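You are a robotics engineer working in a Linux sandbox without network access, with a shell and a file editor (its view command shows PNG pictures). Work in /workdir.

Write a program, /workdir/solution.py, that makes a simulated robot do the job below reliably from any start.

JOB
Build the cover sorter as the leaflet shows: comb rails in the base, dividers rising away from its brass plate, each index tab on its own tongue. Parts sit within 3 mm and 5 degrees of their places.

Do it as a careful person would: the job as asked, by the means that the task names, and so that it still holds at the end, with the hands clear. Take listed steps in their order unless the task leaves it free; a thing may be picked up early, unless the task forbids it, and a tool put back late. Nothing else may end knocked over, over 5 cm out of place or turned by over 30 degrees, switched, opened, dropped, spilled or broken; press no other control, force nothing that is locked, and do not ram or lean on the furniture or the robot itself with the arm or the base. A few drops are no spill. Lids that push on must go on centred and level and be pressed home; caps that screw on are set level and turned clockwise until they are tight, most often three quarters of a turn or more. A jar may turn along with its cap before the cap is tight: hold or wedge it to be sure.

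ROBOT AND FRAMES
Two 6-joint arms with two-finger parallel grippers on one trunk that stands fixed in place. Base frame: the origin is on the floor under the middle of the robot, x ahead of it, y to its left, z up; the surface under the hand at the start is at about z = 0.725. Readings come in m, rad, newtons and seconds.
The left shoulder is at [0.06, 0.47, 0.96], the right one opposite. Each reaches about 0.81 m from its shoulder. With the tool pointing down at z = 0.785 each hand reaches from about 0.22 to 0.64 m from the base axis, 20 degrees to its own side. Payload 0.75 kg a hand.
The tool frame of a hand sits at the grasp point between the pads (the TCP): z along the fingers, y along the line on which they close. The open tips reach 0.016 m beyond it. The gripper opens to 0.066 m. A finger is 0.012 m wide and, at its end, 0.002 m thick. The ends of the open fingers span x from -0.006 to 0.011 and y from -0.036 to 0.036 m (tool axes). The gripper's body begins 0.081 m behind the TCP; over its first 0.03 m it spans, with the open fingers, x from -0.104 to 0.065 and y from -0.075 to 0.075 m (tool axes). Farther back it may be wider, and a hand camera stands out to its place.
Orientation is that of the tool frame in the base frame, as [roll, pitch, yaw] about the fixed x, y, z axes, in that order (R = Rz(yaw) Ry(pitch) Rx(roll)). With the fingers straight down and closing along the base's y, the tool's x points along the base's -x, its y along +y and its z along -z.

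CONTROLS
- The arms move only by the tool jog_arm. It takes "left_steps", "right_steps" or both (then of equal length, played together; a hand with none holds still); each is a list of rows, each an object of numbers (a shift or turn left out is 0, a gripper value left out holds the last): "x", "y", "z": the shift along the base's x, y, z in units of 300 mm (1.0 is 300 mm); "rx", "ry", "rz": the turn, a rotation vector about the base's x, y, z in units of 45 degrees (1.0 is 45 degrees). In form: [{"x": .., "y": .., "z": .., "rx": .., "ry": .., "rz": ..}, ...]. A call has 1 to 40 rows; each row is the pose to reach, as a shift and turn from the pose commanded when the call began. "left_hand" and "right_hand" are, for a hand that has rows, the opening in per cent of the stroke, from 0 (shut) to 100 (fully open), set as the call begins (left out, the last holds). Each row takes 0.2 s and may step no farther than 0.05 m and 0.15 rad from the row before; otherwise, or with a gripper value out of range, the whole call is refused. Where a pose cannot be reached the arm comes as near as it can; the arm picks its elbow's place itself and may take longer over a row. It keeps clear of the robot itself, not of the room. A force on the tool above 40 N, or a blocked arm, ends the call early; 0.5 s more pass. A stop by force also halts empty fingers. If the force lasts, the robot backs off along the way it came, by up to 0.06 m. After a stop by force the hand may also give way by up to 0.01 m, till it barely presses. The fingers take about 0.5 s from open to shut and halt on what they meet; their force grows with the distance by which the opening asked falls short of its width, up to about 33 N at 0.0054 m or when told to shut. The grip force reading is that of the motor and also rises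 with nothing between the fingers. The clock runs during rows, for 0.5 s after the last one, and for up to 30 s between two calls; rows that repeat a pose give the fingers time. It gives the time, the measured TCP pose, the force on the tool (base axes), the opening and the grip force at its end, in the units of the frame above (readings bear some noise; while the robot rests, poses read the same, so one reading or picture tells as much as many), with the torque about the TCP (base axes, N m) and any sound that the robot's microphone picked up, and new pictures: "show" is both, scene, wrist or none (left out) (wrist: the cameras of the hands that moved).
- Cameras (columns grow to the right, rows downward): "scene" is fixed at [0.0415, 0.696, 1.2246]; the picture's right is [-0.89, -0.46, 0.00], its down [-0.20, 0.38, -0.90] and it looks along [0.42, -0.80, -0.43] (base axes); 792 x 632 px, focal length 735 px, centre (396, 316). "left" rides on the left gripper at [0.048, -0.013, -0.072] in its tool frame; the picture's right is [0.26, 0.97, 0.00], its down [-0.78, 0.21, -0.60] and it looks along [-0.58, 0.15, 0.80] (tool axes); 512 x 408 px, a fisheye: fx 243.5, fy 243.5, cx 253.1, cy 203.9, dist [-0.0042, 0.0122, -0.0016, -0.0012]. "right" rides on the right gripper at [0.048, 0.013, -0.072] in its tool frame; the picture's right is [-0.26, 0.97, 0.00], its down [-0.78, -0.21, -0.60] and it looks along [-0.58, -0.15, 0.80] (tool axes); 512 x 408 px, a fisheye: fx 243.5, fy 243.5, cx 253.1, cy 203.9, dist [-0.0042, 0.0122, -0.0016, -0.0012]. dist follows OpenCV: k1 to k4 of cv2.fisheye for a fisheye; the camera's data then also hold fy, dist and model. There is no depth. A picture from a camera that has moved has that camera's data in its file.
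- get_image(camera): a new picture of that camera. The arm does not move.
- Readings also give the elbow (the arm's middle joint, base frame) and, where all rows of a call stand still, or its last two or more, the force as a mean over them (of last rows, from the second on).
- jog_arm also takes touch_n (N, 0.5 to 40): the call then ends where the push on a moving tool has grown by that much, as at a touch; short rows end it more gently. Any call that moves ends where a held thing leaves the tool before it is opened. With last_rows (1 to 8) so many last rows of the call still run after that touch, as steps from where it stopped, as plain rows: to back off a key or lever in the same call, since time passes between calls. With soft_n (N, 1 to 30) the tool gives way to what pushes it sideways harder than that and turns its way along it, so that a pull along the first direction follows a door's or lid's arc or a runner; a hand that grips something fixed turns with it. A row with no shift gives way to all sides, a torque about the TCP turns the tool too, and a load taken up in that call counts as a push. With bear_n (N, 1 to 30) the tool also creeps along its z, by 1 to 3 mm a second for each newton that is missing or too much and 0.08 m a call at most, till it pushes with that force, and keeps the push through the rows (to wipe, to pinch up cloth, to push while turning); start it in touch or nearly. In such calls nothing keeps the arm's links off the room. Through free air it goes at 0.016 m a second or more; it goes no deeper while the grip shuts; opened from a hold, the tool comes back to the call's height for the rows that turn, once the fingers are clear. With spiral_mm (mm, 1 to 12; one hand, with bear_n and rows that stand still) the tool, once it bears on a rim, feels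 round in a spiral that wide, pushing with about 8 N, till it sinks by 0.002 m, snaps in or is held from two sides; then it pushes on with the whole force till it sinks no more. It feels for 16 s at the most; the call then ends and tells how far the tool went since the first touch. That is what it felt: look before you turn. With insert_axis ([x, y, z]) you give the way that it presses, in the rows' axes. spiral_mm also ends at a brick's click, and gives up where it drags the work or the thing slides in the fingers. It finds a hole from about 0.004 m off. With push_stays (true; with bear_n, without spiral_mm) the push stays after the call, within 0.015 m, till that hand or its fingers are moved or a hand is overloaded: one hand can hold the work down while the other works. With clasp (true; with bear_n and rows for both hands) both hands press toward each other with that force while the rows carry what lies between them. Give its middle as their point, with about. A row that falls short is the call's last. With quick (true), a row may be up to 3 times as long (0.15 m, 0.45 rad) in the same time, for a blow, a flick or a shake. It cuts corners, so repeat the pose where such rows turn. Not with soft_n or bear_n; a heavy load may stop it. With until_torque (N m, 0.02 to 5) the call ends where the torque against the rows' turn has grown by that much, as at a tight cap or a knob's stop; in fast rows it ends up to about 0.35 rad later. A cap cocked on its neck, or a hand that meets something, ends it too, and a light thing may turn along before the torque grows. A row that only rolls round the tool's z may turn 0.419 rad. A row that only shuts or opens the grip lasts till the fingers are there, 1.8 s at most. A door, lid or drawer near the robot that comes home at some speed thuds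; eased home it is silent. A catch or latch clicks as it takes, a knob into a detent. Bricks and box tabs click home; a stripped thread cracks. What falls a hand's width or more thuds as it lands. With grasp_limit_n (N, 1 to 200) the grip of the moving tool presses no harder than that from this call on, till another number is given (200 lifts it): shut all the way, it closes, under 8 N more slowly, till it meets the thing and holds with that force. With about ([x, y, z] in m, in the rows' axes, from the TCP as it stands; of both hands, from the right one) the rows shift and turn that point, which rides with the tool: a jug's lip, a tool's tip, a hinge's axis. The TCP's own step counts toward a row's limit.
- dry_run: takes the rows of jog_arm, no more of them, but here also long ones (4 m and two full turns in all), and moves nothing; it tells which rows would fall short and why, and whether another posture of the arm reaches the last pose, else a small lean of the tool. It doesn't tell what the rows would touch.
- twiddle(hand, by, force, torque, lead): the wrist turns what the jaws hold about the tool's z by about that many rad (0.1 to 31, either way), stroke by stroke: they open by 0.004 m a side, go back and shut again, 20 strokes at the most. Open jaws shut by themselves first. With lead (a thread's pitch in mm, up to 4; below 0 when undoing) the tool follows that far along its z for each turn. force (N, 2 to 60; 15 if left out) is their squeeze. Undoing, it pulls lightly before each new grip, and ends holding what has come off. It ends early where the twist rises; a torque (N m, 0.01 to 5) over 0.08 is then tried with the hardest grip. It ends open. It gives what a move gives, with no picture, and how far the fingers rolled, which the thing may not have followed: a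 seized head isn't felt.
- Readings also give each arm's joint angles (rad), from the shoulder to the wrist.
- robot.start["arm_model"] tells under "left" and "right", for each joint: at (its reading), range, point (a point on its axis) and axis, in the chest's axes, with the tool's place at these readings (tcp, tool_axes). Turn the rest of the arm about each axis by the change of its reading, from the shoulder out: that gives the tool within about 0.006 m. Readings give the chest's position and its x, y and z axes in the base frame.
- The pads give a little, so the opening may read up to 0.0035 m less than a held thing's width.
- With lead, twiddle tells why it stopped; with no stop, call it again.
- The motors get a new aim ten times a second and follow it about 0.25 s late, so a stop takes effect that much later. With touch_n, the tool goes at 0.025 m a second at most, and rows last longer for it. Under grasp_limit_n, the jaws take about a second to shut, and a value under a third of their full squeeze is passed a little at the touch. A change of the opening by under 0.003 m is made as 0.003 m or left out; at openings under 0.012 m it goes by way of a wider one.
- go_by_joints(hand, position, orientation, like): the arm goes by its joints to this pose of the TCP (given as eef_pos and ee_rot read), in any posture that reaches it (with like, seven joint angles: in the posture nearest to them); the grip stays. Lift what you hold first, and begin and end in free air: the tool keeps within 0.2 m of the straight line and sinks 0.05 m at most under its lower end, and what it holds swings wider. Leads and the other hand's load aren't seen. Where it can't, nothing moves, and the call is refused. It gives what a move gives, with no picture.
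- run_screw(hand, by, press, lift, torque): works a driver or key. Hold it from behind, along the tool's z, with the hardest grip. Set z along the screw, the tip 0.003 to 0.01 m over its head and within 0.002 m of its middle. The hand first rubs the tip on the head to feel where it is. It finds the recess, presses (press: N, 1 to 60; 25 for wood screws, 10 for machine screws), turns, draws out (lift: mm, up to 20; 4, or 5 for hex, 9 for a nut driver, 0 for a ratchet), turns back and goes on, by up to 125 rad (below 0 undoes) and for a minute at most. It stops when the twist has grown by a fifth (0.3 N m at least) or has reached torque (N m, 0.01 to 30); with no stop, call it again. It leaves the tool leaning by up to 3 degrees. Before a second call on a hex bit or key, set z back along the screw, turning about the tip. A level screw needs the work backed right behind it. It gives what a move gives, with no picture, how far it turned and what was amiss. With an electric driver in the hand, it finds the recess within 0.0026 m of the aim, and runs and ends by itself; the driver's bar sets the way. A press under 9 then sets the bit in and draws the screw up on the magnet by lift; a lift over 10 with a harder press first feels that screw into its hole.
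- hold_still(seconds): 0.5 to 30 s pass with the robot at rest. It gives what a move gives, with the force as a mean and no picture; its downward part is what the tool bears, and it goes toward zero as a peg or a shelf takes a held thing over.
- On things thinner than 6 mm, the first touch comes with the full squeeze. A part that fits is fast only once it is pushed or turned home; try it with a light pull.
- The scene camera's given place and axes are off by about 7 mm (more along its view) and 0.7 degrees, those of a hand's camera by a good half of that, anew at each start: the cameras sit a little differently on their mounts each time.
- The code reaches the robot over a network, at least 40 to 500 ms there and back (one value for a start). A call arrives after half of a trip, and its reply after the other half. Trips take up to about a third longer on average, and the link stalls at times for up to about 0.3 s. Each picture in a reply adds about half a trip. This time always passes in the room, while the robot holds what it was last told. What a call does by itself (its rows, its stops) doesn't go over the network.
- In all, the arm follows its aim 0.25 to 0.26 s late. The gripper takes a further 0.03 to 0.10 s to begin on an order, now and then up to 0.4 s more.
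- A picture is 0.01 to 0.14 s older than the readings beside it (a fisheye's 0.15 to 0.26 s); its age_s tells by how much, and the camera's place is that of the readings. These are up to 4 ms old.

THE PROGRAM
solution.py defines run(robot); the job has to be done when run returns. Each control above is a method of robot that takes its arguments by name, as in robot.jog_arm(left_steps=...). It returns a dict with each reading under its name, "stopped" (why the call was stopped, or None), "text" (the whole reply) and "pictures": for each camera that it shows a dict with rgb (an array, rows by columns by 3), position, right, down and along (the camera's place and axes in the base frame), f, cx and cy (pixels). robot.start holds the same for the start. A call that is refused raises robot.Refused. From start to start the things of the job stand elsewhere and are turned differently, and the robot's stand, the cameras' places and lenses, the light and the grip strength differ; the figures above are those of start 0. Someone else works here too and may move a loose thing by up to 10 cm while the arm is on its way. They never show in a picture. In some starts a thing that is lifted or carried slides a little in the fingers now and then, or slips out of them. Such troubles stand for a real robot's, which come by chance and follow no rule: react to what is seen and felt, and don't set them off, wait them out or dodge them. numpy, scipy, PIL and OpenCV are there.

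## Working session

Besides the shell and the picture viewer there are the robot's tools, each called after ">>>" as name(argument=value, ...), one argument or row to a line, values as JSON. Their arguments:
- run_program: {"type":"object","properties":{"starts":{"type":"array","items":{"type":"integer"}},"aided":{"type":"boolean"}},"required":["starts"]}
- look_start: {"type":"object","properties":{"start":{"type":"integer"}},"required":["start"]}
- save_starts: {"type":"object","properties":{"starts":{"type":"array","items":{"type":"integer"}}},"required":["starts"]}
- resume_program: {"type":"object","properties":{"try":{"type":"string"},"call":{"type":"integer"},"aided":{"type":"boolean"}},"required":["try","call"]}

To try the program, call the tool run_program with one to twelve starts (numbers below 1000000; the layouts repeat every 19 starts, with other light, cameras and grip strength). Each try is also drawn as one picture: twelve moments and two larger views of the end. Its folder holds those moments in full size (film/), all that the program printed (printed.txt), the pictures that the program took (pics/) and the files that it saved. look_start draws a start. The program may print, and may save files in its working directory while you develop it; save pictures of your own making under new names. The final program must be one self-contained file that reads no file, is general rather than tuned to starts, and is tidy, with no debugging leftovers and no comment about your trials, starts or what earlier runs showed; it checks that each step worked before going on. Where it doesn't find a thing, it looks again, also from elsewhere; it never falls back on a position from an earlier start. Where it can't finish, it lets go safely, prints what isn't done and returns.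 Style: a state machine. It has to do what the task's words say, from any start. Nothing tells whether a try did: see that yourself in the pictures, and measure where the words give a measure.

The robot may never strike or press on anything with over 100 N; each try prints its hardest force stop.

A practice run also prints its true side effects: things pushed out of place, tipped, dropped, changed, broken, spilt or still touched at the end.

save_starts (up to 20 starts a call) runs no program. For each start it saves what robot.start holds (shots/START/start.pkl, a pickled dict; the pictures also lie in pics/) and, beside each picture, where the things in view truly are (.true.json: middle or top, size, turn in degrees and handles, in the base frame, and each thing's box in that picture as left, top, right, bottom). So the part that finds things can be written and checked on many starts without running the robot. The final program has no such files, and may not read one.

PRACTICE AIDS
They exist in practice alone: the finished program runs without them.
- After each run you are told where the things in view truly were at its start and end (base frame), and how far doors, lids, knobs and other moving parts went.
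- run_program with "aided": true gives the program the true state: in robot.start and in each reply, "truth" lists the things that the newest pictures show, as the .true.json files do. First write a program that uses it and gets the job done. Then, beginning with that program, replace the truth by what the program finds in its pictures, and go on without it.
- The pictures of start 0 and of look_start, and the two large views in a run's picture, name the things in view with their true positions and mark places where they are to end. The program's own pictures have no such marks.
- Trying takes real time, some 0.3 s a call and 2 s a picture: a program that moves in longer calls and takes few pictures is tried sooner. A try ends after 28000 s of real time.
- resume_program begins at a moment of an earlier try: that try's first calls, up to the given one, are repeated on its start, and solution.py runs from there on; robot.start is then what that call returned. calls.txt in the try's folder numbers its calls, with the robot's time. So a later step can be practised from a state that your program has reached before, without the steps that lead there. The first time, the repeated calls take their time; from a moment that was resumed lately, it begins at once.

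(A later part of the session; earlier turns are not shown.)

```bash
cd /workdir && cat src/c_arms.py src/d_world.py
```

```text
# --------------------------------------------------------------------------------------
# Arms. Joint vectors are (waist, shoulder, elbow, forearm roll, wrist pitch, wrist roll);
# the kinematics take one vector or a whole array of them.
# --------------------------------------------------------------------------------------
JOINTS = [0, 1, 3, 4, 5, 6]
JOINT_AXES = (2, 1, 1, 0, 1, 0)
JOINT_ZEROS = np.array([0, 0, -np.pi / 2, 0, 0, 0])
LINKS = np.array([(0, 0, 0), (0.05955, 0, 0.3), (0.3, 0, 0), (0, 0, 0), (0, 0, 0), (0.2, 0, 0)])
UPPER_ARM, FOREARM, HAND_LENGTH = np.linalg.norm(LINKS[[1, 2, 5]], axis=1)
LIMIT_MARGINS = np.array([0.06, 0.015, 0.06, 0.06, 0.06, 0.06])
FULL_OPENING = 0.066
TOOL_IN_WRIST = np.array([[0, 0, 1], [0, 1, 0], [-1, 0, 0]], float)

# One finger, with y measured outward from its pad: two convex pieces, and its straight edges,
# each with the side from which it is seen.
FINGER_PIECES = (
    np.array([(8.6, 0, 16), (8.2, 2, 16), (-1.7, 0, 16), (-1.7, 2, 16), (18, 6, -37), (18, 24, -33),
              (-28, 7.2, -56), (-14, 24, -35)]) / 1000,
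    np.array([(18, 6, -37), (18, 26, -34), (25, 7, -43), (25, 28, -43), (28.5, 7, -50), (28.5, 30, -50),
              (27, 7, -58), (27, 31, -58), (-28, 7.2, -56), (-21, 8, -80), (18, 8, -80), (18, 38, -80),
              (-21, 38, -80)]) / 1000,
)
FINGER_EDGES = np.array([
    [(8.6, 3.0, 13.5), (14.9, 17.1, -18.3), (1, 0, 0)],
    [(9.1, 0.2, 13.0), (14.2, 3.5, -16.0), (1, 0, 0)],
    [(-2.9, 0.3, 12.1), (-22.6, 5.7, -41.7), (0, -1, 0)],
    [(7.0, -0.1, 15.6), (0.0, -0.1, 15.7), (0, -1, 0)],
]) / 1000
# The gripper's bar, its fisheye, the mount opposite, and its motor.
HAND_BOXES = np.array([
    [(-30, -75, -111), (30, 75, -81)], [(30, -32, -115), (66, 32, -62)],
    [(-106, -23, -135), (-30, 23, -81)], [(-35, -45, -230), (35, 45, -111)],
]) / 1000
# The controller keeps balls round the hand (x, y, z, radius) off a box round the robot's stand (front, side, top).
HAND_BALLS = np.array([(0, 0, 0, 30), (-61, 0, -134, 66), (0, 25, -15, 31), (0, -25, -15, 31), (-20, 0, -87, 85)]) / 1000
STAND = (0.168, 0.246, 0.826)


def room_to_stand(tools):
    centres = transform_by_each(tools.reshape(-1, 4, 4), HAND_BALLS[:, :3])
    outside = np.linalg.norm(np.maximum(np.abs(centres) - STAND, 0), axis=2)
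    return (outside - HAND_BALLS[:, 3] - 0.015).min(axis=1).reshape(tools.shape[:-2])


def hand_points(opening):
    """Points on a hand, each with the room that it needs."""
    tip, root = FINGER_PIECES[0][:4], FINGER_PIECES[0][4:]
    tip, root = np.r_[tip, [(tip[1] + tip[3]) / 2]], np.r_[root, [(root[1] + root[3]) / 2]]
    finger = np.concatenate([tip + part * (root - tip) for part in np.linspace(0, 1, 13)] + [FINGER_PIECES[1]])
    finger = finger + EY * opening / 2
    groups = [(finger, 0.001), (finger * (1, -1, 1), 0.001), (np.outer((-0.14, -0.17, -0.2, -0.23), EZ), 0.05)]
    for low, high in HAND_BOXES[:3]:
        axes = [np.linspace(a, b, 2 + int((b - a) / 0.016)) for a, b in zip(low, high)]
        points = np.stack(np.meshgrid(*axes), axis=-1).reshape(-1, 3)
        groups.append((points[((points[:, :2] == high[:2]).any(axis=1)) | (points[:, :2] == low[:2]).any(axis=1)
                              | (points[:, 2] == high[2])], 0.007))
    return np.concatenate([np.c_[points, np.full(len(points), room)] for points, room in groups])


def finger_pieces(opening):
    return [(piece + EY * opening / 2) * (1, side, 1) for side in (-1, 1) for piece in FINGER_PIECES]


def finger_shape(opening):
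    shape = Shape()
    for side in (-1, 1):
        for start, end, normal in (FINGER_EDGES + np.outer((1, 1, 0), EY * opening / 2)) * (1, side, 1):
            shape.add_edge(start, end, normal, normal)
    return shape.finish()


def axis_rotation(axis, angles):
    """Rotation matrices about x, y or z (0, 1, 2)."""
    a, b = (axis + 1) % 3, (axis + 2) % 3
    matrix = np.zeros(np.shape(angles) + (3, 3))
    matrix[..., axis, axis] = 1
    matrix[..., a, a] = matrix[..., b, b] = np.cos(angles)
    matrix[..., b, a] = np.sin(angles)
    matrix[..., a, b] = -matrix[..., b, a]
    return matrix


def tool_pose(position, heading, lean=0.0):
    """A tool that points down with its camera side toward a heading, then leans its tips that way."""
    return pose(position, axis_rotation(2, heading) @ axis_rotation(1, -lean) @ np.diag((1.0, -1.0, -1.0)))


class Arm:
    """One arm's kinematics and its latest readings."""

    def __init__(self, name, start):
        self.name = name
        model = start["arm_model"][name]
        self.limits = np.array(model["range"])[JOINTS]
        self.shoulder = np.add(start["chest position"], model["point"][1])
        self.side = np.sign(self.shoulder[1])
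        mirror = model["axis"][0][2]
        self.signs = np.array([mirror, 1, 1, mirror, 1, mirror])
        self.read(start)

    def chain(self, joints):
        """The tool's pose, and each joint's axis and a point on it."""
        shape = np.shape(joints)[:-1]
        tool, axes, points = np.zeros(shape + (4, 4)), np.empty(shape + (6, 3)), np.empty(shape + (6, 3))
        frame, place = np.eye(3), self.shoulder
        for k, axis in enumerate(JOINT_AXES):
            frame = frame @ axis_rotation(axis, joints[..., k] + JOINT_ZEROS[k])
            axes[..., k, :], points[..., k, :] = frame[..., axis], place
            place = place + frame @ LINKS[k]
        tool[..., :3, :3], tool[..., :3, 3], tool[..., 3, 3] = frame @ TOOL_IN_WRIST, place, 1
        return tool, axes, points

    def forward(self, joints):
        return self.chain(joints)[0]

    def wrist(self, tool):
        """From the shoulder to the wrist."""
        return tool[..., :3, 3] - HAND_LENGTH * tool[..., :3, 2] - self.shoulder

    def solve(self, tool):
        """The joints for a tool pose, with the elbow up; out of reach, the arm points at it."""
        wrist = self.wrist(tool)
        span = np.linalg.norm(wrist, axis=-1)
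        joints = np.empty(np.shape(span) + (6,))
        joints[..., 0] = np.arctan2(wrist[..., 1], wrist[..., 0])
        dip = -np.arcsin(wrist[..., 2] / span)
        upper, fore = (np.arccos(np.clip((a * a + span * span - b * b) / (2 * a * span), -1, 1))
                       for a, b in ((UPPER_ARM, FOREARM), (FOREARM, UPPER_ARM)))
        joints[..., 1] = dip - upper + np.arctan2(LINKS[1, 2], LINKS[1, 0])
        joints[..., 2] = dip + fore - joints[..., 1] - JOINT_ZEROS[2]
        forearm = axis_rotation(2, joints[..., 0]) @ axis_rotation(1, dip + fore)
        rest = np.swapaxes(forearm, -1, -2) @ tool[..., :3, :3] @ TOOL_IN_WRIST.T
        joints[..., 3] = np.arctan2(rest[..., 1, 0], -rest[..., 2, 0])
        joints[..., 4] = np.arccos(np.clip(rest[..., 0, 0], -1, 1))
        joints[..., 5] = np.arctan2(rest[..., 0, 1], rest[..., 0, 2])
        return joints

    def leeway(self, joints, tools=None):
        """How far (rad) the joints are from a limit, a stretched elbow, a straight wrist or the robot's stand."""
        bend = joints[..., 2] + JOINT_ZEROS[2] + np.arctan2(LINKS[1, 2], LINKS[1, 0])
        to_limits = np.minimum(joints - self.limits[:, 0], self.limits[:, 1] - joints) - LIMIT_MARGINS
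        to_stand = 8 * room_to_stand(self.forward(joints) if tools is None else tools)
        return np.min([to_limits.min(axis=-1), bend - 0.36, 2.4 - bend, joints[..., 4] - 0.25,
                       2.0 - np.abs(joints[..., 3]), to_stand], axis=0)

    def mismatch(self, joints, target):
        """How far a pose is from the tool at these joints, and the Jacobian there."""
        tool, axes, points = self.chain(joints)
        error = np.r_[target[:3, 3] - tool[:3, 3], rotation_vector(target[:3, :3] @ tool[:3, :3].T)]
        return error, np.r_[np.cross(axes, tool[:3, 3] - points).T, axes.T]

    def loads(self, joints):
        """Roughly, the torque that the arm's own weight puts on each joint."""
        tool, axes, points = self.chain(joints)
        hand = tool[..., :3, 3] - 0.11 * tool[..., :3, 2] - 0.01 * tool[..., :3, 0]
        loads = np.zeros(np.shape(joints))
        for last, mass, place in ((2, 0.6, points[..., 2, :]), (3, 0.5, points[..., 3, :]), (5, 0.9, hand)):
            levers = np.cross(axes, place[..., None, :] - points)[..., 2]
            loads[..., :last] -= 9.81 * mass * levers[..., :last]
        return loads

    def read(self, reply):
        """Take in a reply's readings; the joint angles are sharpened with the tool's pose."""
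        joints = np.array(reply[self.name + "_joint angles"])[JOINTS] * self.signs
        tool = pose(reply[self.name + "_eef_pos"], Rotation.from_euler("xyz", reply[self.name + "_ee_rot"]).as_matrix())
        error, jacobian = self.mismatch(joints, tool)
        weighted = jacobian.T * np.repeat((1 / 0.00015, 1 / 0.0007), 3) ** 2
        self.joints = joints + np.linalg.solve(weighted @ jacobian + np.eye(6) / 0.0006 ** 2, weighted @ error)
        self.opening = reply[self.name + "_grip_width"]
        self.force = np.array(reply[self.name + "_wrist_force"])


# --------------------------------------------------------------------------------------
# The world: one Kalman filter over the arms' errors and the poses of all things
# --------------------------------------------------------------------------------------
OFFSET_SPREAD = (0.025, 0.018, 0.02, 0.055, 0.035, 0.045)
SAG_SPREAD = (1e-6, 0.0015, 0.001, 0.012, 0.02, 1e-6)
PLAY_SPREAD = np.array((0.0012, 0.0015, 0.0012, 0.003, 0.003, 0.002))
READING_SPREAD = 0.0004
MOUNT_SPREAD = (0.0035, 0.0035, 0.0045, 0.004, 0.004, 0.004)
TRIPOD_SPREAD = (0.005, 0.005, 0.009, 0.009, 0.009, 0.009)
FEWEST_POINTS = 9


def on_table(shift, turn):
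    """The spreads of a thing that stands on the table."""
    return (shift, shift, 1e-4, 5e-4, 5e-4, turn)


class Body:
    """A frame that rides on a parent (a hand, another body or the room), maybe with a shape."""

    def __init__(self, name, shape, local, parent, slots):
        self.name, self.shape, self.local, self.parent, self.slots = name, shape, local, parent, slots
        self.present = False

    def pose(self):
        return self.local if self.parent is None else self.parent.pose() @ self.local

    def twists(self, size):
        """How each entry of the filter's state moves this body."""
        twists = np.zeros((6, size)) if self.parent is None else self.parent.twists(size)
        twists[:, self.slots] += frame_twists(self.pose())
        return twists

    def shift(self, change):
        self.local = self.local @ nudge(change[self.slots])

    def root(self):
        return self.parent.root() if isinstance(self.parent, Body) else self

    def rides_on(self, frame):
        return self is frame or isinstance(self.parent, Body) and self.parent.rides_on(frame)


class Hand:
    """Where a tool truly is: the arm's readings plus each joint's offset, sag and play."""

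    def __init__(self, arm, slots):
        self.arm, self.name, self.slots = arm, arm.name, slots
        self.local = np.zeros(18)
        self.camera = self.fingers = self.drive = None
        self.take_reading()

    def take_reading(self):
        self.joints = self.arm.joints
        self.loads = self.arm.loads(self.joints)
        self._chain = (None, None)

    def error(self, joints=None):
        """True minus read joint angles, here or at other joint angles."""
        loads = self.loads if joints is None else self.arm.loads(joints)
        return self.local[:6] + self.local[6:12] * loads + self.local[12:]

    def joints_for(self, tools):
        """The readings at which the tool truly has these poses."""
        joints = self.arm.solve(tools)
        return joints - self.error(joints - self.error())

    def poses_at(self, joints):
        return self.arm.forward(joints + self.error(joints))

    def chain(self):
        if self._chain[0] is not self.local:
            self._chain = (self.local, self.arm.chain(self.joints + self.error()))
        return self._chain[1]

    def pose(self):
        return self.chain()[0]

    def pieces(self):
        """Convex pieces that cover the hand and its arm, in the room."""
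        tool, _, points = self.chain()
        boxes = [np.array(list(product(*box.T))) for box in HAND_BOXES]
        cube = np.array(list(product((-0.04, 0.04), repeat=3)))
        return ([transform(tool, piece) for piece in finger_pieces(self.arm.opening) + boxes]
                + [np.r_[a + cube, b + cube] for a, b in zip(points[1:3], points[2:4])])

    def twists(self, size):
        _, axes, points = self.chain()
        joint_twists = np.r_[np.cross(points, axes).T, axes.T]
        twists = np.zeros((6, size))
        twists[:, self.slots] = np.hstack([joint_twists, joint_twists * self.loads, joint_twists])
        return twists

    def shift(self, change):
        self.local = self.local + change[self.slots]


class Sighting:
    """The edge points of some bodies that a camera ought to see, and where in the picture."""

    def __init__(self, picture, camera, bodies, hiders, spacing=3.0):
        self.picture, self.camera, self.bodies = picture, camera, bodies
        eye = camera.pose()
        found = [np.zeros((0, 7))]
        for number, body in enumerate(bodies):
            shape, place = body.shape, body.pose()
            seen_from = inverse(eye) @ place
            to_eye = inverse(seen_from)[:3, 3] - shape.points
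            chosen = np.flatnonzero(((to_eye * shape.normals_a).sum(axis=1) > 0) | ((to_eye * shape.normals_b).sum(axis=1) > 0))
            pixels = picture.project(transform(seen_from, shape.points[chosen]))
            further = picture.project(transform(seen_from, shape.points[chosen] + 1e-4 * shape.directions[chosen]))
            apart = np.linalg.norm(further - pixels, axis=1) / 1e-4 * shape.strides[chosen]
            chosen = chosen[(apart >= spacing) & (picture.lookup(picture.usable, pixels) > 0)]
            found.append(np.c_[transform(place, shape.points[chosen]), shape.directions[chosen] @ place[:3, :3].T,
                               np.full(len(chosen), number)])
        found = np.concatenate(found)
        for hider in hiders:
            into = inverse(hider.pose())
            found = found[~hider.shape.hides(transform(into, eye[:3, 3]), transform(into, found[:, :3]))]
        self.owner = found[:, 6].astype(int)
        self.agreement = np.zeros(len(found))
        self.local = np.zeros((len(found), 3))
        self.local_directions = np.zeros((len(found), 3))
        for number, body in enumerate(bodies):
            mine, place = self.owner == number, body.pose()
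            self.local[mine] = transform(inverse(place), found[mine, :3])
            self.local_directions[mine] = found[mine, 3:6] @ place[:3, :3]
        self.refresh()

    def refresh(self):
        """Project the points anew, and find how world twists move their pixels."""
        points, directions = np.zeros_like(self.local), np.zeros_like(self.local)
        for number, body in enumerate(self.bodies):
            mine, place = self.owner == number, body.pose()
            points[mine] = transform(place, self.local[mine])
            directions[mine] = self.local_directions[mine] @ place[:3, :3].T
        into = inverse(self.camera.pose())
        self.pixels = self.picture.project(transform(into, points))
        slopes = np.stack([self.picture.project(transform(into, points + 1e-5 * axis)) - self.pixels
                           for axis in np.eye(3)], axis=2) / 1e-5
        tangents = np.einsum("nij,nj->ni", slopes, directions)
        self.normals = tangents[:, ::-1] * (-1, 1) / (np.linalg.norm(tangents, axis=1, keepdims=True) + 1e-9)
        self.flow = np.concatenate([slopes, np.cross(points[:, None], slopes)], axis=2)

    def measure(self, reach, size):
        """How far off each point's edge is found, how clear it is, and how the filter's state moves the point."""
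        self.refresh()
        wrenches, eye = np.einsum("ni,nij->nj", self.normals, self.flow), self.camera.twists(size)
        jacobian = np.zeros((len(wrenches), size))
        for number, body in enumerate(self.bodies):
            jacobian[self.owner == number] = wrenches[self.owner == number] @ (body.twists(size) - eye)
        return *self.picture.find_edges(self.pixels, self.normals, reach), jacobian

    def crowded(self):
        """Points with another edge so close beside them that the two blur into one."""
        crowded = np.zeros(len(self.pixels), bool)
        if len(self.pixels) > 1:
            a, b = cKDTree(self.pixels).query_pairs(3.6, output_type="ndarray").T
            beside = np.abs(((self.pixels[a] - self.pixels[b]) * self.normals[a]).sum(axis=1))
            parallel = np.abs((self.normals[a] * self.normals[b]).sum(axis=1)) > 0.9
            close = parallel & (beside > 0.3) & (beside < 2.4)
            crowded[a[close]] = crowded[b[close]] = True
        return crowded


class World:
    def __init__(self, arms):
        self.covariance = np.zeros((0, 0))
        self.frames = []
        self.random = np.random.default_rng(0)
        self.hands = {}
        for name, arm in arms.items():
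            hand = Hand(arm, self._allot(np.r_[OFFSET_SPREAD, SAG_SPREAD, PLAY_SPREAD]))
            self.frames.append(hand)
            self.hands[name] = hand
            self.impose(hand, None, arm.forward(arm.joints), (0.004, 0.004, 0.005, 1, 1, 1))

    def _allot(self, spreads):
        size = len(self.covariance)
        self.covariance = np.pad(self.covariance, (0, len(spreads)))
        self.covariance[size:, size:] = np.diag(np.square(spreads))
        return slice(size, size + len(spreads))

    def add(self, name, shape, local, parent, spreads):
        body = Body(name, shape, local, parent, self._allot(spreads))
        self.frames.append(body)
        return body

    def solids(self):
        return [frame for frame in self.frames if isinstance(frame, Body) and frame.present and frame.root().present]

    def twists(self, frame):
        return frame.twists(len(self.covariance))

    def loosen(self, body, spreads):
        """The body may have moved by about this much, in its own axes."""
        self.covariance[body.slots, body.slots] += np.diag(np.square(spreads))

    def put(self, body, local, parent, spreads):
        """Forget what was known of a body and set it down anew."""
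        body.local, body.parent = local, parent
        self.covariance[body.slots] = 0
        self.covariance[:, body.slots] = 0
        self.loosen(body, spreads)

    def attach(self, body, parent):
        """From now on the body rides on another parent; it stays where it is."""
        place, moved_by = body.pose(), self.twists(body)
        if parent is not None:
            moved_by -= self.twists(parent)
        change = np.eye(len(self.covariance))
        change[body.slots] = np.linalg.solve(frame_twists(place), moved_by)
        self.covariance = change @ self.covariance @ change.T
        body.local, body.parent = place if parent is None else inverse(parent.pose()) @ place, parent

    def turn_frame(self, body, turn):
        """Describe a body that is the same after a turn by the turned frame."""
        change = np.eye(len(self.covariance))
        change[body.slots, body.slots] = np.kron(np.eye(2), turn[:3, :3].T)
        body.local, self.covariance = body.local @ turn, change @ self.covariance @ change.T

    def _own_moves(self, frame, relative_to):
        moved_by = self.twists(frame) - (0 if relative_to is None else self.twists(relative_to))
        return np.linalg.solve(frame_twists(frame.pose()), moved_by)

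    def spread(self, frame, relative_to=None):
        """How well a frame's pose is known, in its own axes."""
        moved_by = self._own_moves(frame, relative_to)
        return np.sqrt(np.diag(moved_by @ self.covariance @ moved_by.T))

    def impose(self, frame, relative_to, local, spreads):
        """Learn that a frame has this pose relative to another one (or the room), within these spreads."""
        off = inverse(frame.pose()) @ (local if relative_to is None else relative_to.pose() @ local)
        moved_by = self._own_moves(frame, relative_to)
        shared = moved_by @ self.covariance
        gain = np.linalg.solve(shared @ moved_by.T + np.diag(np.square(spreads)), shared).T
        self.restore(self.snapshot(), gain @ np.r_[off[:3, 3], rotation_vector(off)])
        self.covariance -= gain @ shared

    def take_readings(self):
        """A joint's play is partly forgotten as the arm moves."""
        for hand in self.hands.values():
            kept = np.exp(-np.abs(hand.arm.joints - hand.joints).max() / 0.3)
            play = slice(hand.slots.stop - 6, hand.slots.stop)
            hand.local = hand.local * np.r_[np.ones(12), np.full(6, kept)]
            self.covariance[play] *= kept
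            self.covariance[:, play] *= kept
            self.covariance[play, play] += np.diag((1 - kept ** 2) * PLAY_SPREAD ** 2)
            hand.take_reading()

    def snapshot(self):
        return [frame.local for frame in self.frames], self.covariance.copy()

    def restore(self, snapshot, change=None):
        """Go back to a snapshot, and then on by a change of the state."""
        for frame, local in zip(self.frames, snapshot[0]):
            frame.local = local
            if change is not None:
                frame.shift(change)
        self.covariance = snapshot[1].copy()

    def _sight(self, views, bodies):
        sightings = [Sighting(picture, camera, bodies, self.solids()) for picture, camera in views]
        return [sighting for sighting in sightings if len(sighting.pixels) >= FEWEST_POINTS]

    def _search(self, sightings):
        """The change of the state, within what is unknown, that lays the edges of one rigid piece on the pictures'."""
        moved_by = np.vstack([self.twists(sighting.bodies[0]) - self.twists(sighting.camera) for sighting in sightings])
        values, vectors = np.linalg.eigh(moved_by @ self.covariance @ moved_by.T)
        spreads = np.sqrt(np.maximum(values, 1e-16))
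        picks = [self.random.permutation(len(sighting.pixels))[:130] for sighting in sightings]
        flows = [sighting.flow[some] @ root
                 for sighting, some, root in zip(sightings, picks, np.split(vectors * spreads, len(sightings)))]
        stacked = np.concatenate(flows)
        _, sizes, directions = np.linalg.svd(stacked.reshape(-1, len(values)) / np.sqrt(len(stacked)), full_matrices=False)
        sizes, directions = sizes[:6], directions[:6]
        if sizes[0] < 0.6:
            return np.zeros(len(self.covariance))
        guesses = np.r_[np.zeros((1, 6)), 1.3 * self.random.standard_normal((int(min(3000, 60 + 25 * sizes[0] ** 2)), 6))]
        blur = max(1.0, sizes[0] / 4)
        while True:
            distance = np.hstack([
                sighting.picture.edge_distance(sighting.pixels[some] + np.tensordot(guesses @ directions, flow, (1, 2)),
                                               sighting.normals[some]) for sighting, some, flow in zip(sightings, picks, flows)])
            score = np.exp(-0.5 * (distance / blur) ** 2).mean(axis=1) - 0.006 * (guesses ** 2).sum(axis=1)
            guesses = guesses[np.argsort(-score)[:max(6, len(guesses) // 25)]]
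            if blur < 0.8:
                break
            steps = self.random.standard_normal((len(guesses) * 20, 6)) * np.minimum(0.7, 0.7 * blur / sizes)
            guesses = np.r_[guesses, np.repeat(guesses, 20, axis=0) + steps]
            blur *= 0.75
        return self.covariance @ moved_by.T @ (vectors / spreads) @ (guesses[0] @ directions)

    def _refine(self, sightings, prior, change, reaches):
        """Gauss-Newton on the edges, from a change of the prior. Returns the final change; the world is left there."""
        trust = np.concatenate([np.where(sighting.crowded(), 0.1, 1.0) / sighting.picture.spread ** 2 for sighting in sightings])
        prior_information = np.linalg.inv(prior[1])
        for reach in reaches:
            self.restore(prior, change)
            offset, clarity, jacobian = (np.concatenate(column) for column in
                                         zip(*[sighting.measure(reach, len(change)) for sighting in sightings]))
            step = np.zeros(len(change))
            for scale in (0.6 * reach, 0.4 * reach):
                weight = trust * clarity / (1 + ((offset - jacobian @ step) / scale) ** 2) ** 2
                information = prior_information + jacobian.T @ (weight[:, None] * jacobian)
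                step = np.linalg.solve(information, jacobian.T @ (weight * offset) - prior_information @ change)
            change = change + step
        self.restore(prior, change)
        covariance = np.linalg.inv(information)
        self.covariance = (covariance + covariance.T) / 2
        agreement = (np.abs(offset - jacobian @ step) < 1.0) * np.minimum(1, 2 * clarity)
        for sighting, part in zip(sightings, np.split(agreement, np.cumsum([len(sighting.pixels) for sighting in sightings]))):
            sighting.agreement = part
        return change

    def _fit(self, views, piece):
        """Fit some bodies as one piece. Returns the change of the state and the sightings."""
        prior, change = self.snapshot(), np.zeros(len(self.covariance))
        sightings = self._sight(views, piece)
        if sightings:
            change = self._search(sightings)
            self.restore(prior, change)
            sightings = self._sight(views, piece)
        return self._refine(sightings, prior, change, (3, 2, 2)) if sightings else change, sightings

    def _likeliest_fit(self, views, piece, frame, spreads):
        """Fit a piece as it stands and as if a frame had moved; that is believed only on clear evidence."""
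        prior, best = self.snapshot(), None
        for scale in (0, 1, 2.5)[:1 if spreads is None else 3]:
            self.restore(prior)
            slack = scale * np.array(spreads or np.zeros(6))
            self.loosen(frame, slack)
            change, sightings = self._fit(views, piece)
            evidence = sum((sighting.agreement - 0.4).sum() for sighting in sightings)
            doubt = 5 + 0.04 * min(400, sum(len(sighting.pixels) for sighting in sightings))
            if best is None or evidence > best[0] + doubt:
                best = (evidence, change, sightings, slack, self.snapshot())
        self.restore(best[-1])
        return best[1:4]

    def observe(self, views, bodies, doubts=None, least=0.5):
        """Fit the bodies, one after the other and then together, to some pictures, and learn from that.

        A view is a picture and its camera. Doubts tell how far some frames may have moved unnoticed;
        such a frame is fitted in one piece with all that rides on it (a camera, with all that it sees).
        Returns for each body the share of its edges that were found in the best view, and the number of points there.
        """
        for hand in self.hands.values():
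            play = slice(hand.slots.stop - 6, hand.slots.stop)
            self.covariance[play, play] += np.eye(6) * READING_SPREAD ** 2
        doubts, before, total = doubts or {}, self.snapshot(), np.zeros(len(self.covariance))
        pieces = {frame: [body for body in self.solids() if frame.shape is None or body.rides_on(frame)] for frame in doubts}
        order = sorted({*bodies, *doubts}, key=lambda frame: (
            0 if frame not in doubts else -1 if len(pieces[frame]) > 1 else 1, frame.slots.start))
        report, matched = {}, {picture: [] for picture, _ in views}
        for frame in order:
            prior = self.snapshot()
            change, sightings, slack = self._likeliest_fit(views, pieces.get(frame, [frame]), frame, doubts.get(frame))
            fits = [(sighting.agreement.sum() / (len(sighting.pixels) + 2), len(sighting.pixels)) for sighting in sightings]
            report[frame] = max(fits, default=(0.0, 0))
            if report[frame][0] < least:
                self.restore(prior)
                continue
            total += change
            before[1][frame.slots, frame.slots] += np.diag(slack ** 2)
            for sighting, (share, _) in zip(sightings, fits):
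                if share >= least and frame.shape is not None:
                    matched[sighting.picture].append(frame)
        sightings = [sighting for view in views for sighting in self._sight([view], matched[view[0]]) if len(order) > 1]
        if sightings:
            self._refine(sightings, before, total, (2, 2))
        return report
```

```bash
cd /workdir && cat src/e_motion.py src/f_finding.py
```

```text
# --------------------------------------------------------------------------------------
# Motion. A joint rests within a band round its aim; the aim is led by that much.
# --------------------------------------------------------------------------------------
SAG_UNLOADED = np.array([0, 0.005, 0, 0, -0.001, 0])
SAG_PER_LOAD = np.array([0, 0.0024, 0.0017, 0, 0.009, 0])
BAND_UNLOADED = np.array([0.0022, 0.0056, 0.003, 0.0025, 0.003, 0.0025])
BAND_PER_LOAD = np.array([0, 0.0018, 0.001, 0, 0.003, 0])
LONGEST_SPAN = 0.602
JOINT_STEPS = np.array([0.05, 0.055, 0.08, 0.12, 0.11, 0.13])


class Drive:
    """Moves one arm through jog_arm and keeps track of what was commanded."""

    def __init__(self, robot, arm, listener):
        self.robot, self.arm, self.listener = robot, arm, listener
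        self.command = arm.forward(arm.joints)
        self.in_step = False
        self.trim = np.zeros((2, 6))
        self.last_run = np.zeros(6)

    def aim(self):
        return self.arm.solve(self.command)

    def band(self, joints):
        """The leads with which the joints slide backward and forward."""
        loads = self.arm.loads(joints)
        sag, width = SAG_UNLOADED + SAG_PER_LOAD * loads, BAND_UNLOADED + BAND_PER_LOAD * np.abs(loads)
        return self.trim[0] - sag - width, self.trim[1] - sag + width

    def get_in_step(self):
        """Make the commanded pose a known one; only in free air."""
        target = self.arm.forward(self.arm.joints + np.mean(self.band(self.arm.joints), axis=0))
        like = np.insert(self.arm.joints * self.arm.signs, 2, 0)
        self.listener(self.robot.go_by_joints(
            hand=self.arm.name, position=target[:3, 3].tolist(), like=like.tolist(),
            orientation=Rotation.from_matrix(target[:3, :3]).as_euler("xyz").tolist()))
        self.command, self.in_step = target, True

    def send(self, aims, hold=1, opening=None, show=None):
        """Command these joint vectors one after the other. Returns the reply of the last call."""
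        poses, last = [], self.command
        for target in self.arm.forward(np.array(aims)):
            wrist = self.arm.wrist(target)
            target[:3, 3] -= wrist * max(0, 1 - LONGEST_SPAN / np.linalg.norm(wrist))
            poses += between(last, target, 0.045, 0.14)
            last = target
        poses += [last] * hold
        while poses:
            count = next((k for k, target in enumerate(poses[:40]) if turn_between(self.command, target) > 2.8), 40)
            batch, poses = poses[:count], poses[count:]
            arguments = {self.arm.name + "_steps": [self._row(target) for target in batch]}
            if opening is not None:
                arguments[self.arm.name + "_hand"] = float(np.clip(100 * opening / FULL_OPENING, 0, 100))
            if show and not poses:
                arguments["show"] = show
            reply = self.robot.jog_arm(**arguments)
            self.command = batch[-1]
            self.listener(reply)
            if reply["stopped"] or "out of reach" in reply["text"]:
                self.command, self.in_step = self.arm.forward(self.arm.joints), False
                break
        return reply

    def _row(self, target):
        shift = (target[:3, 3] - self.command[:3, 3]) / 0.3
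        turn = rotation_vector(target[:3, :3] @ self.command[:3, :3].T) / (np.pi / 4)
        return dict(zip(("x", "y", "z", "rx", "ry", "rz"), np.r_[shift, turn].tolist()))

    def follow(self, path, steady=False, **options):
        """Lead the joints along a path of readings.

        A steady move carries on with the leads that the last one left, so pushes add up;
        any other starts afresh, and learns from where the joints come to rest.
        """
        first, last, aims, run = self.arm.joints, self.arm.joints, [], np.zeros(6)
        backward, forward = self.band(last)
        share = (self.aim() - last - backward) / (forward - backward)
        least, most = 0, 1
        if steady:
            least = np.where(self.last_run < -0.001, share, np.minimum(0, share))
            most = np.where(self.last_run > 0.001, share, np.maximum(1, share))
        for joints in path:
            step, last = joints - last, joints
            run = np.where(step * run < 0, 0, run) + step
            share = np.clip(share + step / 0.003, np.minimum(least, most), np.maximum(least, most))
            backward, forward = self.band(joints)
            aims.append(joints + backward + share * (forward - backward))
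        reply = self.send(aims, **options)
        self.last_run = np.where((self.arm.joints - first) * run > 0, self.arm.joints - first, 0)
        if self.in_step and not steady:
            miss = np.clip(last - self.arm.joints, -0.006, 0.006)
            self.trim += 0.15 * miss * np.array([run < -0.015, run > 0.015])
        return reply

    def back_off(self, shift, **options):
        """Shift the tool, whether or not the commanded pose is known."""
        self.send([self.arm.solve(pose(shift) @ self.command)], **options)

    def relax(self, **options):
        """Aim at where the arm is, so that it presses on nothing."""
        self.last_run = np.zeros(6)
        return self.send([self.arm.joints + np.mean(self.band(self.arm.joints), axis=0)], **options)


# --------------------------------------------------------------------------------------
# Finding things: templates are slid and turned over a grid that covers the table
# --------------------------------------------------------------------------------------
CELL = 0.003
GRID = np.dstack(np.meshgrid(np.arange(0.12, 0.84, CELL), np.arange(-0.57, 0.63, CELL), indexing="ij"))


def grid_at(height):
    return np.dstack([GRID, np.full(GRID.shape[:2], TABLE_Z + height)])


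def grid_lookup(values, points):
    cells = np.rint((points[..., :2] - GRID[0, 0]) / CELL).astype(int)
    return values[np.clip(cells[..., 0], 0, len(GRID) - 1), np.clip(cells[..., 1], 0, GRID.shape[1] - 1)]


class Template:
    """Points on the top edges of a thing that stands on the table, and groups of points of known colour."""

    def __init__(self, placed_shapes, spacing, probes, blur):
        edges = []
        for shape, local in placed_shapes:
            on_top = (shape.normals_a[:, 2] > 0.9) & (shape.strides >= spacing)
            on_top &= shape.points[:, 2] > shape.bounds[1, 2] - 0.011
            edges.append(np.c_[transform(local, shape.points[on_top]), shape.directions[on_top] @ local[:3, :3].T])
        edges = np.concatenate(edges)
        self.edges = [(edge[:3], np.arctan2(edge[4], edge[3])) for edge in edges]
        self.probes, self.blur = probes, blur


class Overview:
    """Some pictures, laid over the grid at any height."""

    UNSEEN = 0.3

    def __init__(self, pictures, hiders=()):
        self.pictures, self.hiders = pictures, hiders
        self.views, self.maps = {}, {}

    def _views(self, height):
        if height not in self.views:
            points = grid_at(height)
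            self.views[height] = []
            for picture in self.pictures:
                pixels, seen = picture.view(points, self.hiders)
                along_x, along_y = np.gradient(pixels, axis=(0, 1))
                sharpness = np.abs(along_x[..., 0] * along_y[..., 1] - along_x[..., 1] * along_y[..., 0])
                seen &= sharpness > 0.8
                self.views[height].append((picture, seen, pixels[seen], along_x[seen], along_y[seen], sharpness[seen]))
        return self.views[height]

    def map(self, height, kind, blur=None):
        """How well each cell fits a colour, or an edge that runs in one of eight directions."""
        key = (round(height, 3), kind, blur)
        if key not in self.maps:
            total, weight = np.full(GRID.shape[:2], 0.01 * self.UNSEEN), np.full(GRID.shape[:2], 0.01)
            for picture, seen, pixels, along_x, along_y, sharpness in self._views(key[0]):
                if blur is None:
                    fit = picture.likeness(kind, pixels)
                else:
                    tangents = np.cos(kind * np.pi / 8) * along_x + np.sin(kind * np.pi / 8) * along_y
                    fit = np.exp(-0.5 * (picture.edge_distance(pixels, tangents[:, ::-1] * (-1, 1)) / blur) ** 2)
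                total[seen] += sharpness * fit
                weight[seen] += sharpness
            self.maps[key] = (total / weight).astype(np.float32)
        return self.maps[key]

    def match(self, template, yaws, count):
        """The best few places of a template, each with its score from 0 to 1."""
        rows, columns = GRID.shape[:2]
        scores = np.zeros((len(yaws), rows, columns), np.float32)
        for score, yaw in zip(scores, yaws):
            turn = rotation(EZ * yaw)
            edges = [(point, self.map(point[2], int(np.rint((angle + yaw) * 8 / np.pi)) % 8, template.blur))
                     for point, angle in template.edges]
            colours = [[(point, self.map(point[2], colour)) for point in points] for colour, points in template.probes.items()]
            score += 1
            for group in [edges] + colours:
                total = np.zeros_like(score)
                for point, values in group:
                    i, j = np.rint((turn @ point)[:2] / CELL).astype(int)
                    total[max(0, -i):rows - max(0, i), max(0, -j):columns - max(0, j)] += \
                        values[max(0, i):rows - max(0, -i), max(0, j):columns - max(0, -j)]
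                score *= total / len(group)
        found = []
        for _ in range(count):
            k, i, j = np.unravel_index(scores.argmax(), scores.shape)
            found.append((scores[k, i, j] ** (1 / (1 + len(template.probes))), upright(*GRID[i, j], TABLE_Z, yaws[k])))
            scores[np.abs(wrap(yaws - yaws[k])) < 0.3, max(0, i - 4):i + 5, max(0, j - 4):j + 5] = 0
        return found


def piece_template(placed_shapes, colour):
    """A board, with the plates of a colour that stand in it."""
    (board, _), *plates = placed_shapes
    tops = [transform(local, (x, 0, shape.boxes[0, 1, 2])) for shape, local in plates for x in (np.arange(6) - 2.5) * SLOT_PITCH]
    bare = [(x, y, 1) * board.bounds[1] for x in (-0.7, 0, 0.7) for y in (-0.8, 0, 0.8)]
    return Template(placed_shapes, 0.016, {colour: tops or bare}, 3.0)


def tab_template(shape, colour):
    top = [(x, 0, TAB_SIZE[2]) for x in (-0.012, -0.006, 0, 0.006, 0.012)]
    around = [(0.03 * np.cos(angle), 0.022 * np.sin(angle), 0) for angle in np.arange(8) * np.pi / 4]
    return Template([(shape, np.eye(4))], 0.004, {colour: top, "table": around}, 1.5)


class Tabletop:
    """What pictures tell of the table apart from the kit: its front edge, free room and clutter."""

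    def __init__(self, pictures, solids):
        points = grid_at(0.0)
        bare, seen = np.zeros(GRID.shape[:2]), np.zeros(GRID.shape[:2])
        for picture in pictures:
            pixels, in_view = picture.view(points, solids)
            in_view &= np.linalg.norm(points - picture.eye[:3, 3], axis=2) < 0.62
            plain = picture.lookup(picture.edge_distances().min(axis=0), pixels) > 2.5
            bare += in_view & plain & (picture.likeness("table", pixels) > 0.35)
            seen += in_view
        bare, seen = bare > 0.4 * seen, seen > 0
        self.edge = GRID[np.argmax(bare.sum(axis=1) > 0.5 * bare.sum(axis=1).max()), 0, 0] - 2 * CELL
        under_kit = np.any([body.shape.distance(transform(inverse(body.pose()), points), 0.02) < 0.02
                            for body in solids], axis=0)
        on_table = GRID[..., 0] > self.edge + 0.01
        clutter = (seen & on_table & ~bare & ~under_kit).astype(np.uint8)
        clutter = cv2.morphologyEx(clutter, cv2.MORPH_OPEN, np.ones((4, 4), np.uint8))
        inside = CELL * cv2.distanceTransform(cv2.morphologyEx(clutter, cv2.MORPH_CLOSE, np.ones((9, 9), np.uint8)), cv2.DIST_L2, 3)
        heights = cv2.dilate(np.where(inside > 0, np.minimum(0.02 + 2 * inside, 0.28), 0), np.ones((5, 5), np.uint8))
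        behind_tall_things = np.maximum.accumulate(heights * (heights > 0.1), axis=0)
        self.heights = TABLE_Z + np.maximum(heights, behind_tall_things)
        free = on_table & (seen | under_kit) & (clutter == 0)
        self.room = CELL * cv2.distanceTransform(free.astype(np.uint8), cv2.DIST_L2, 3)
```

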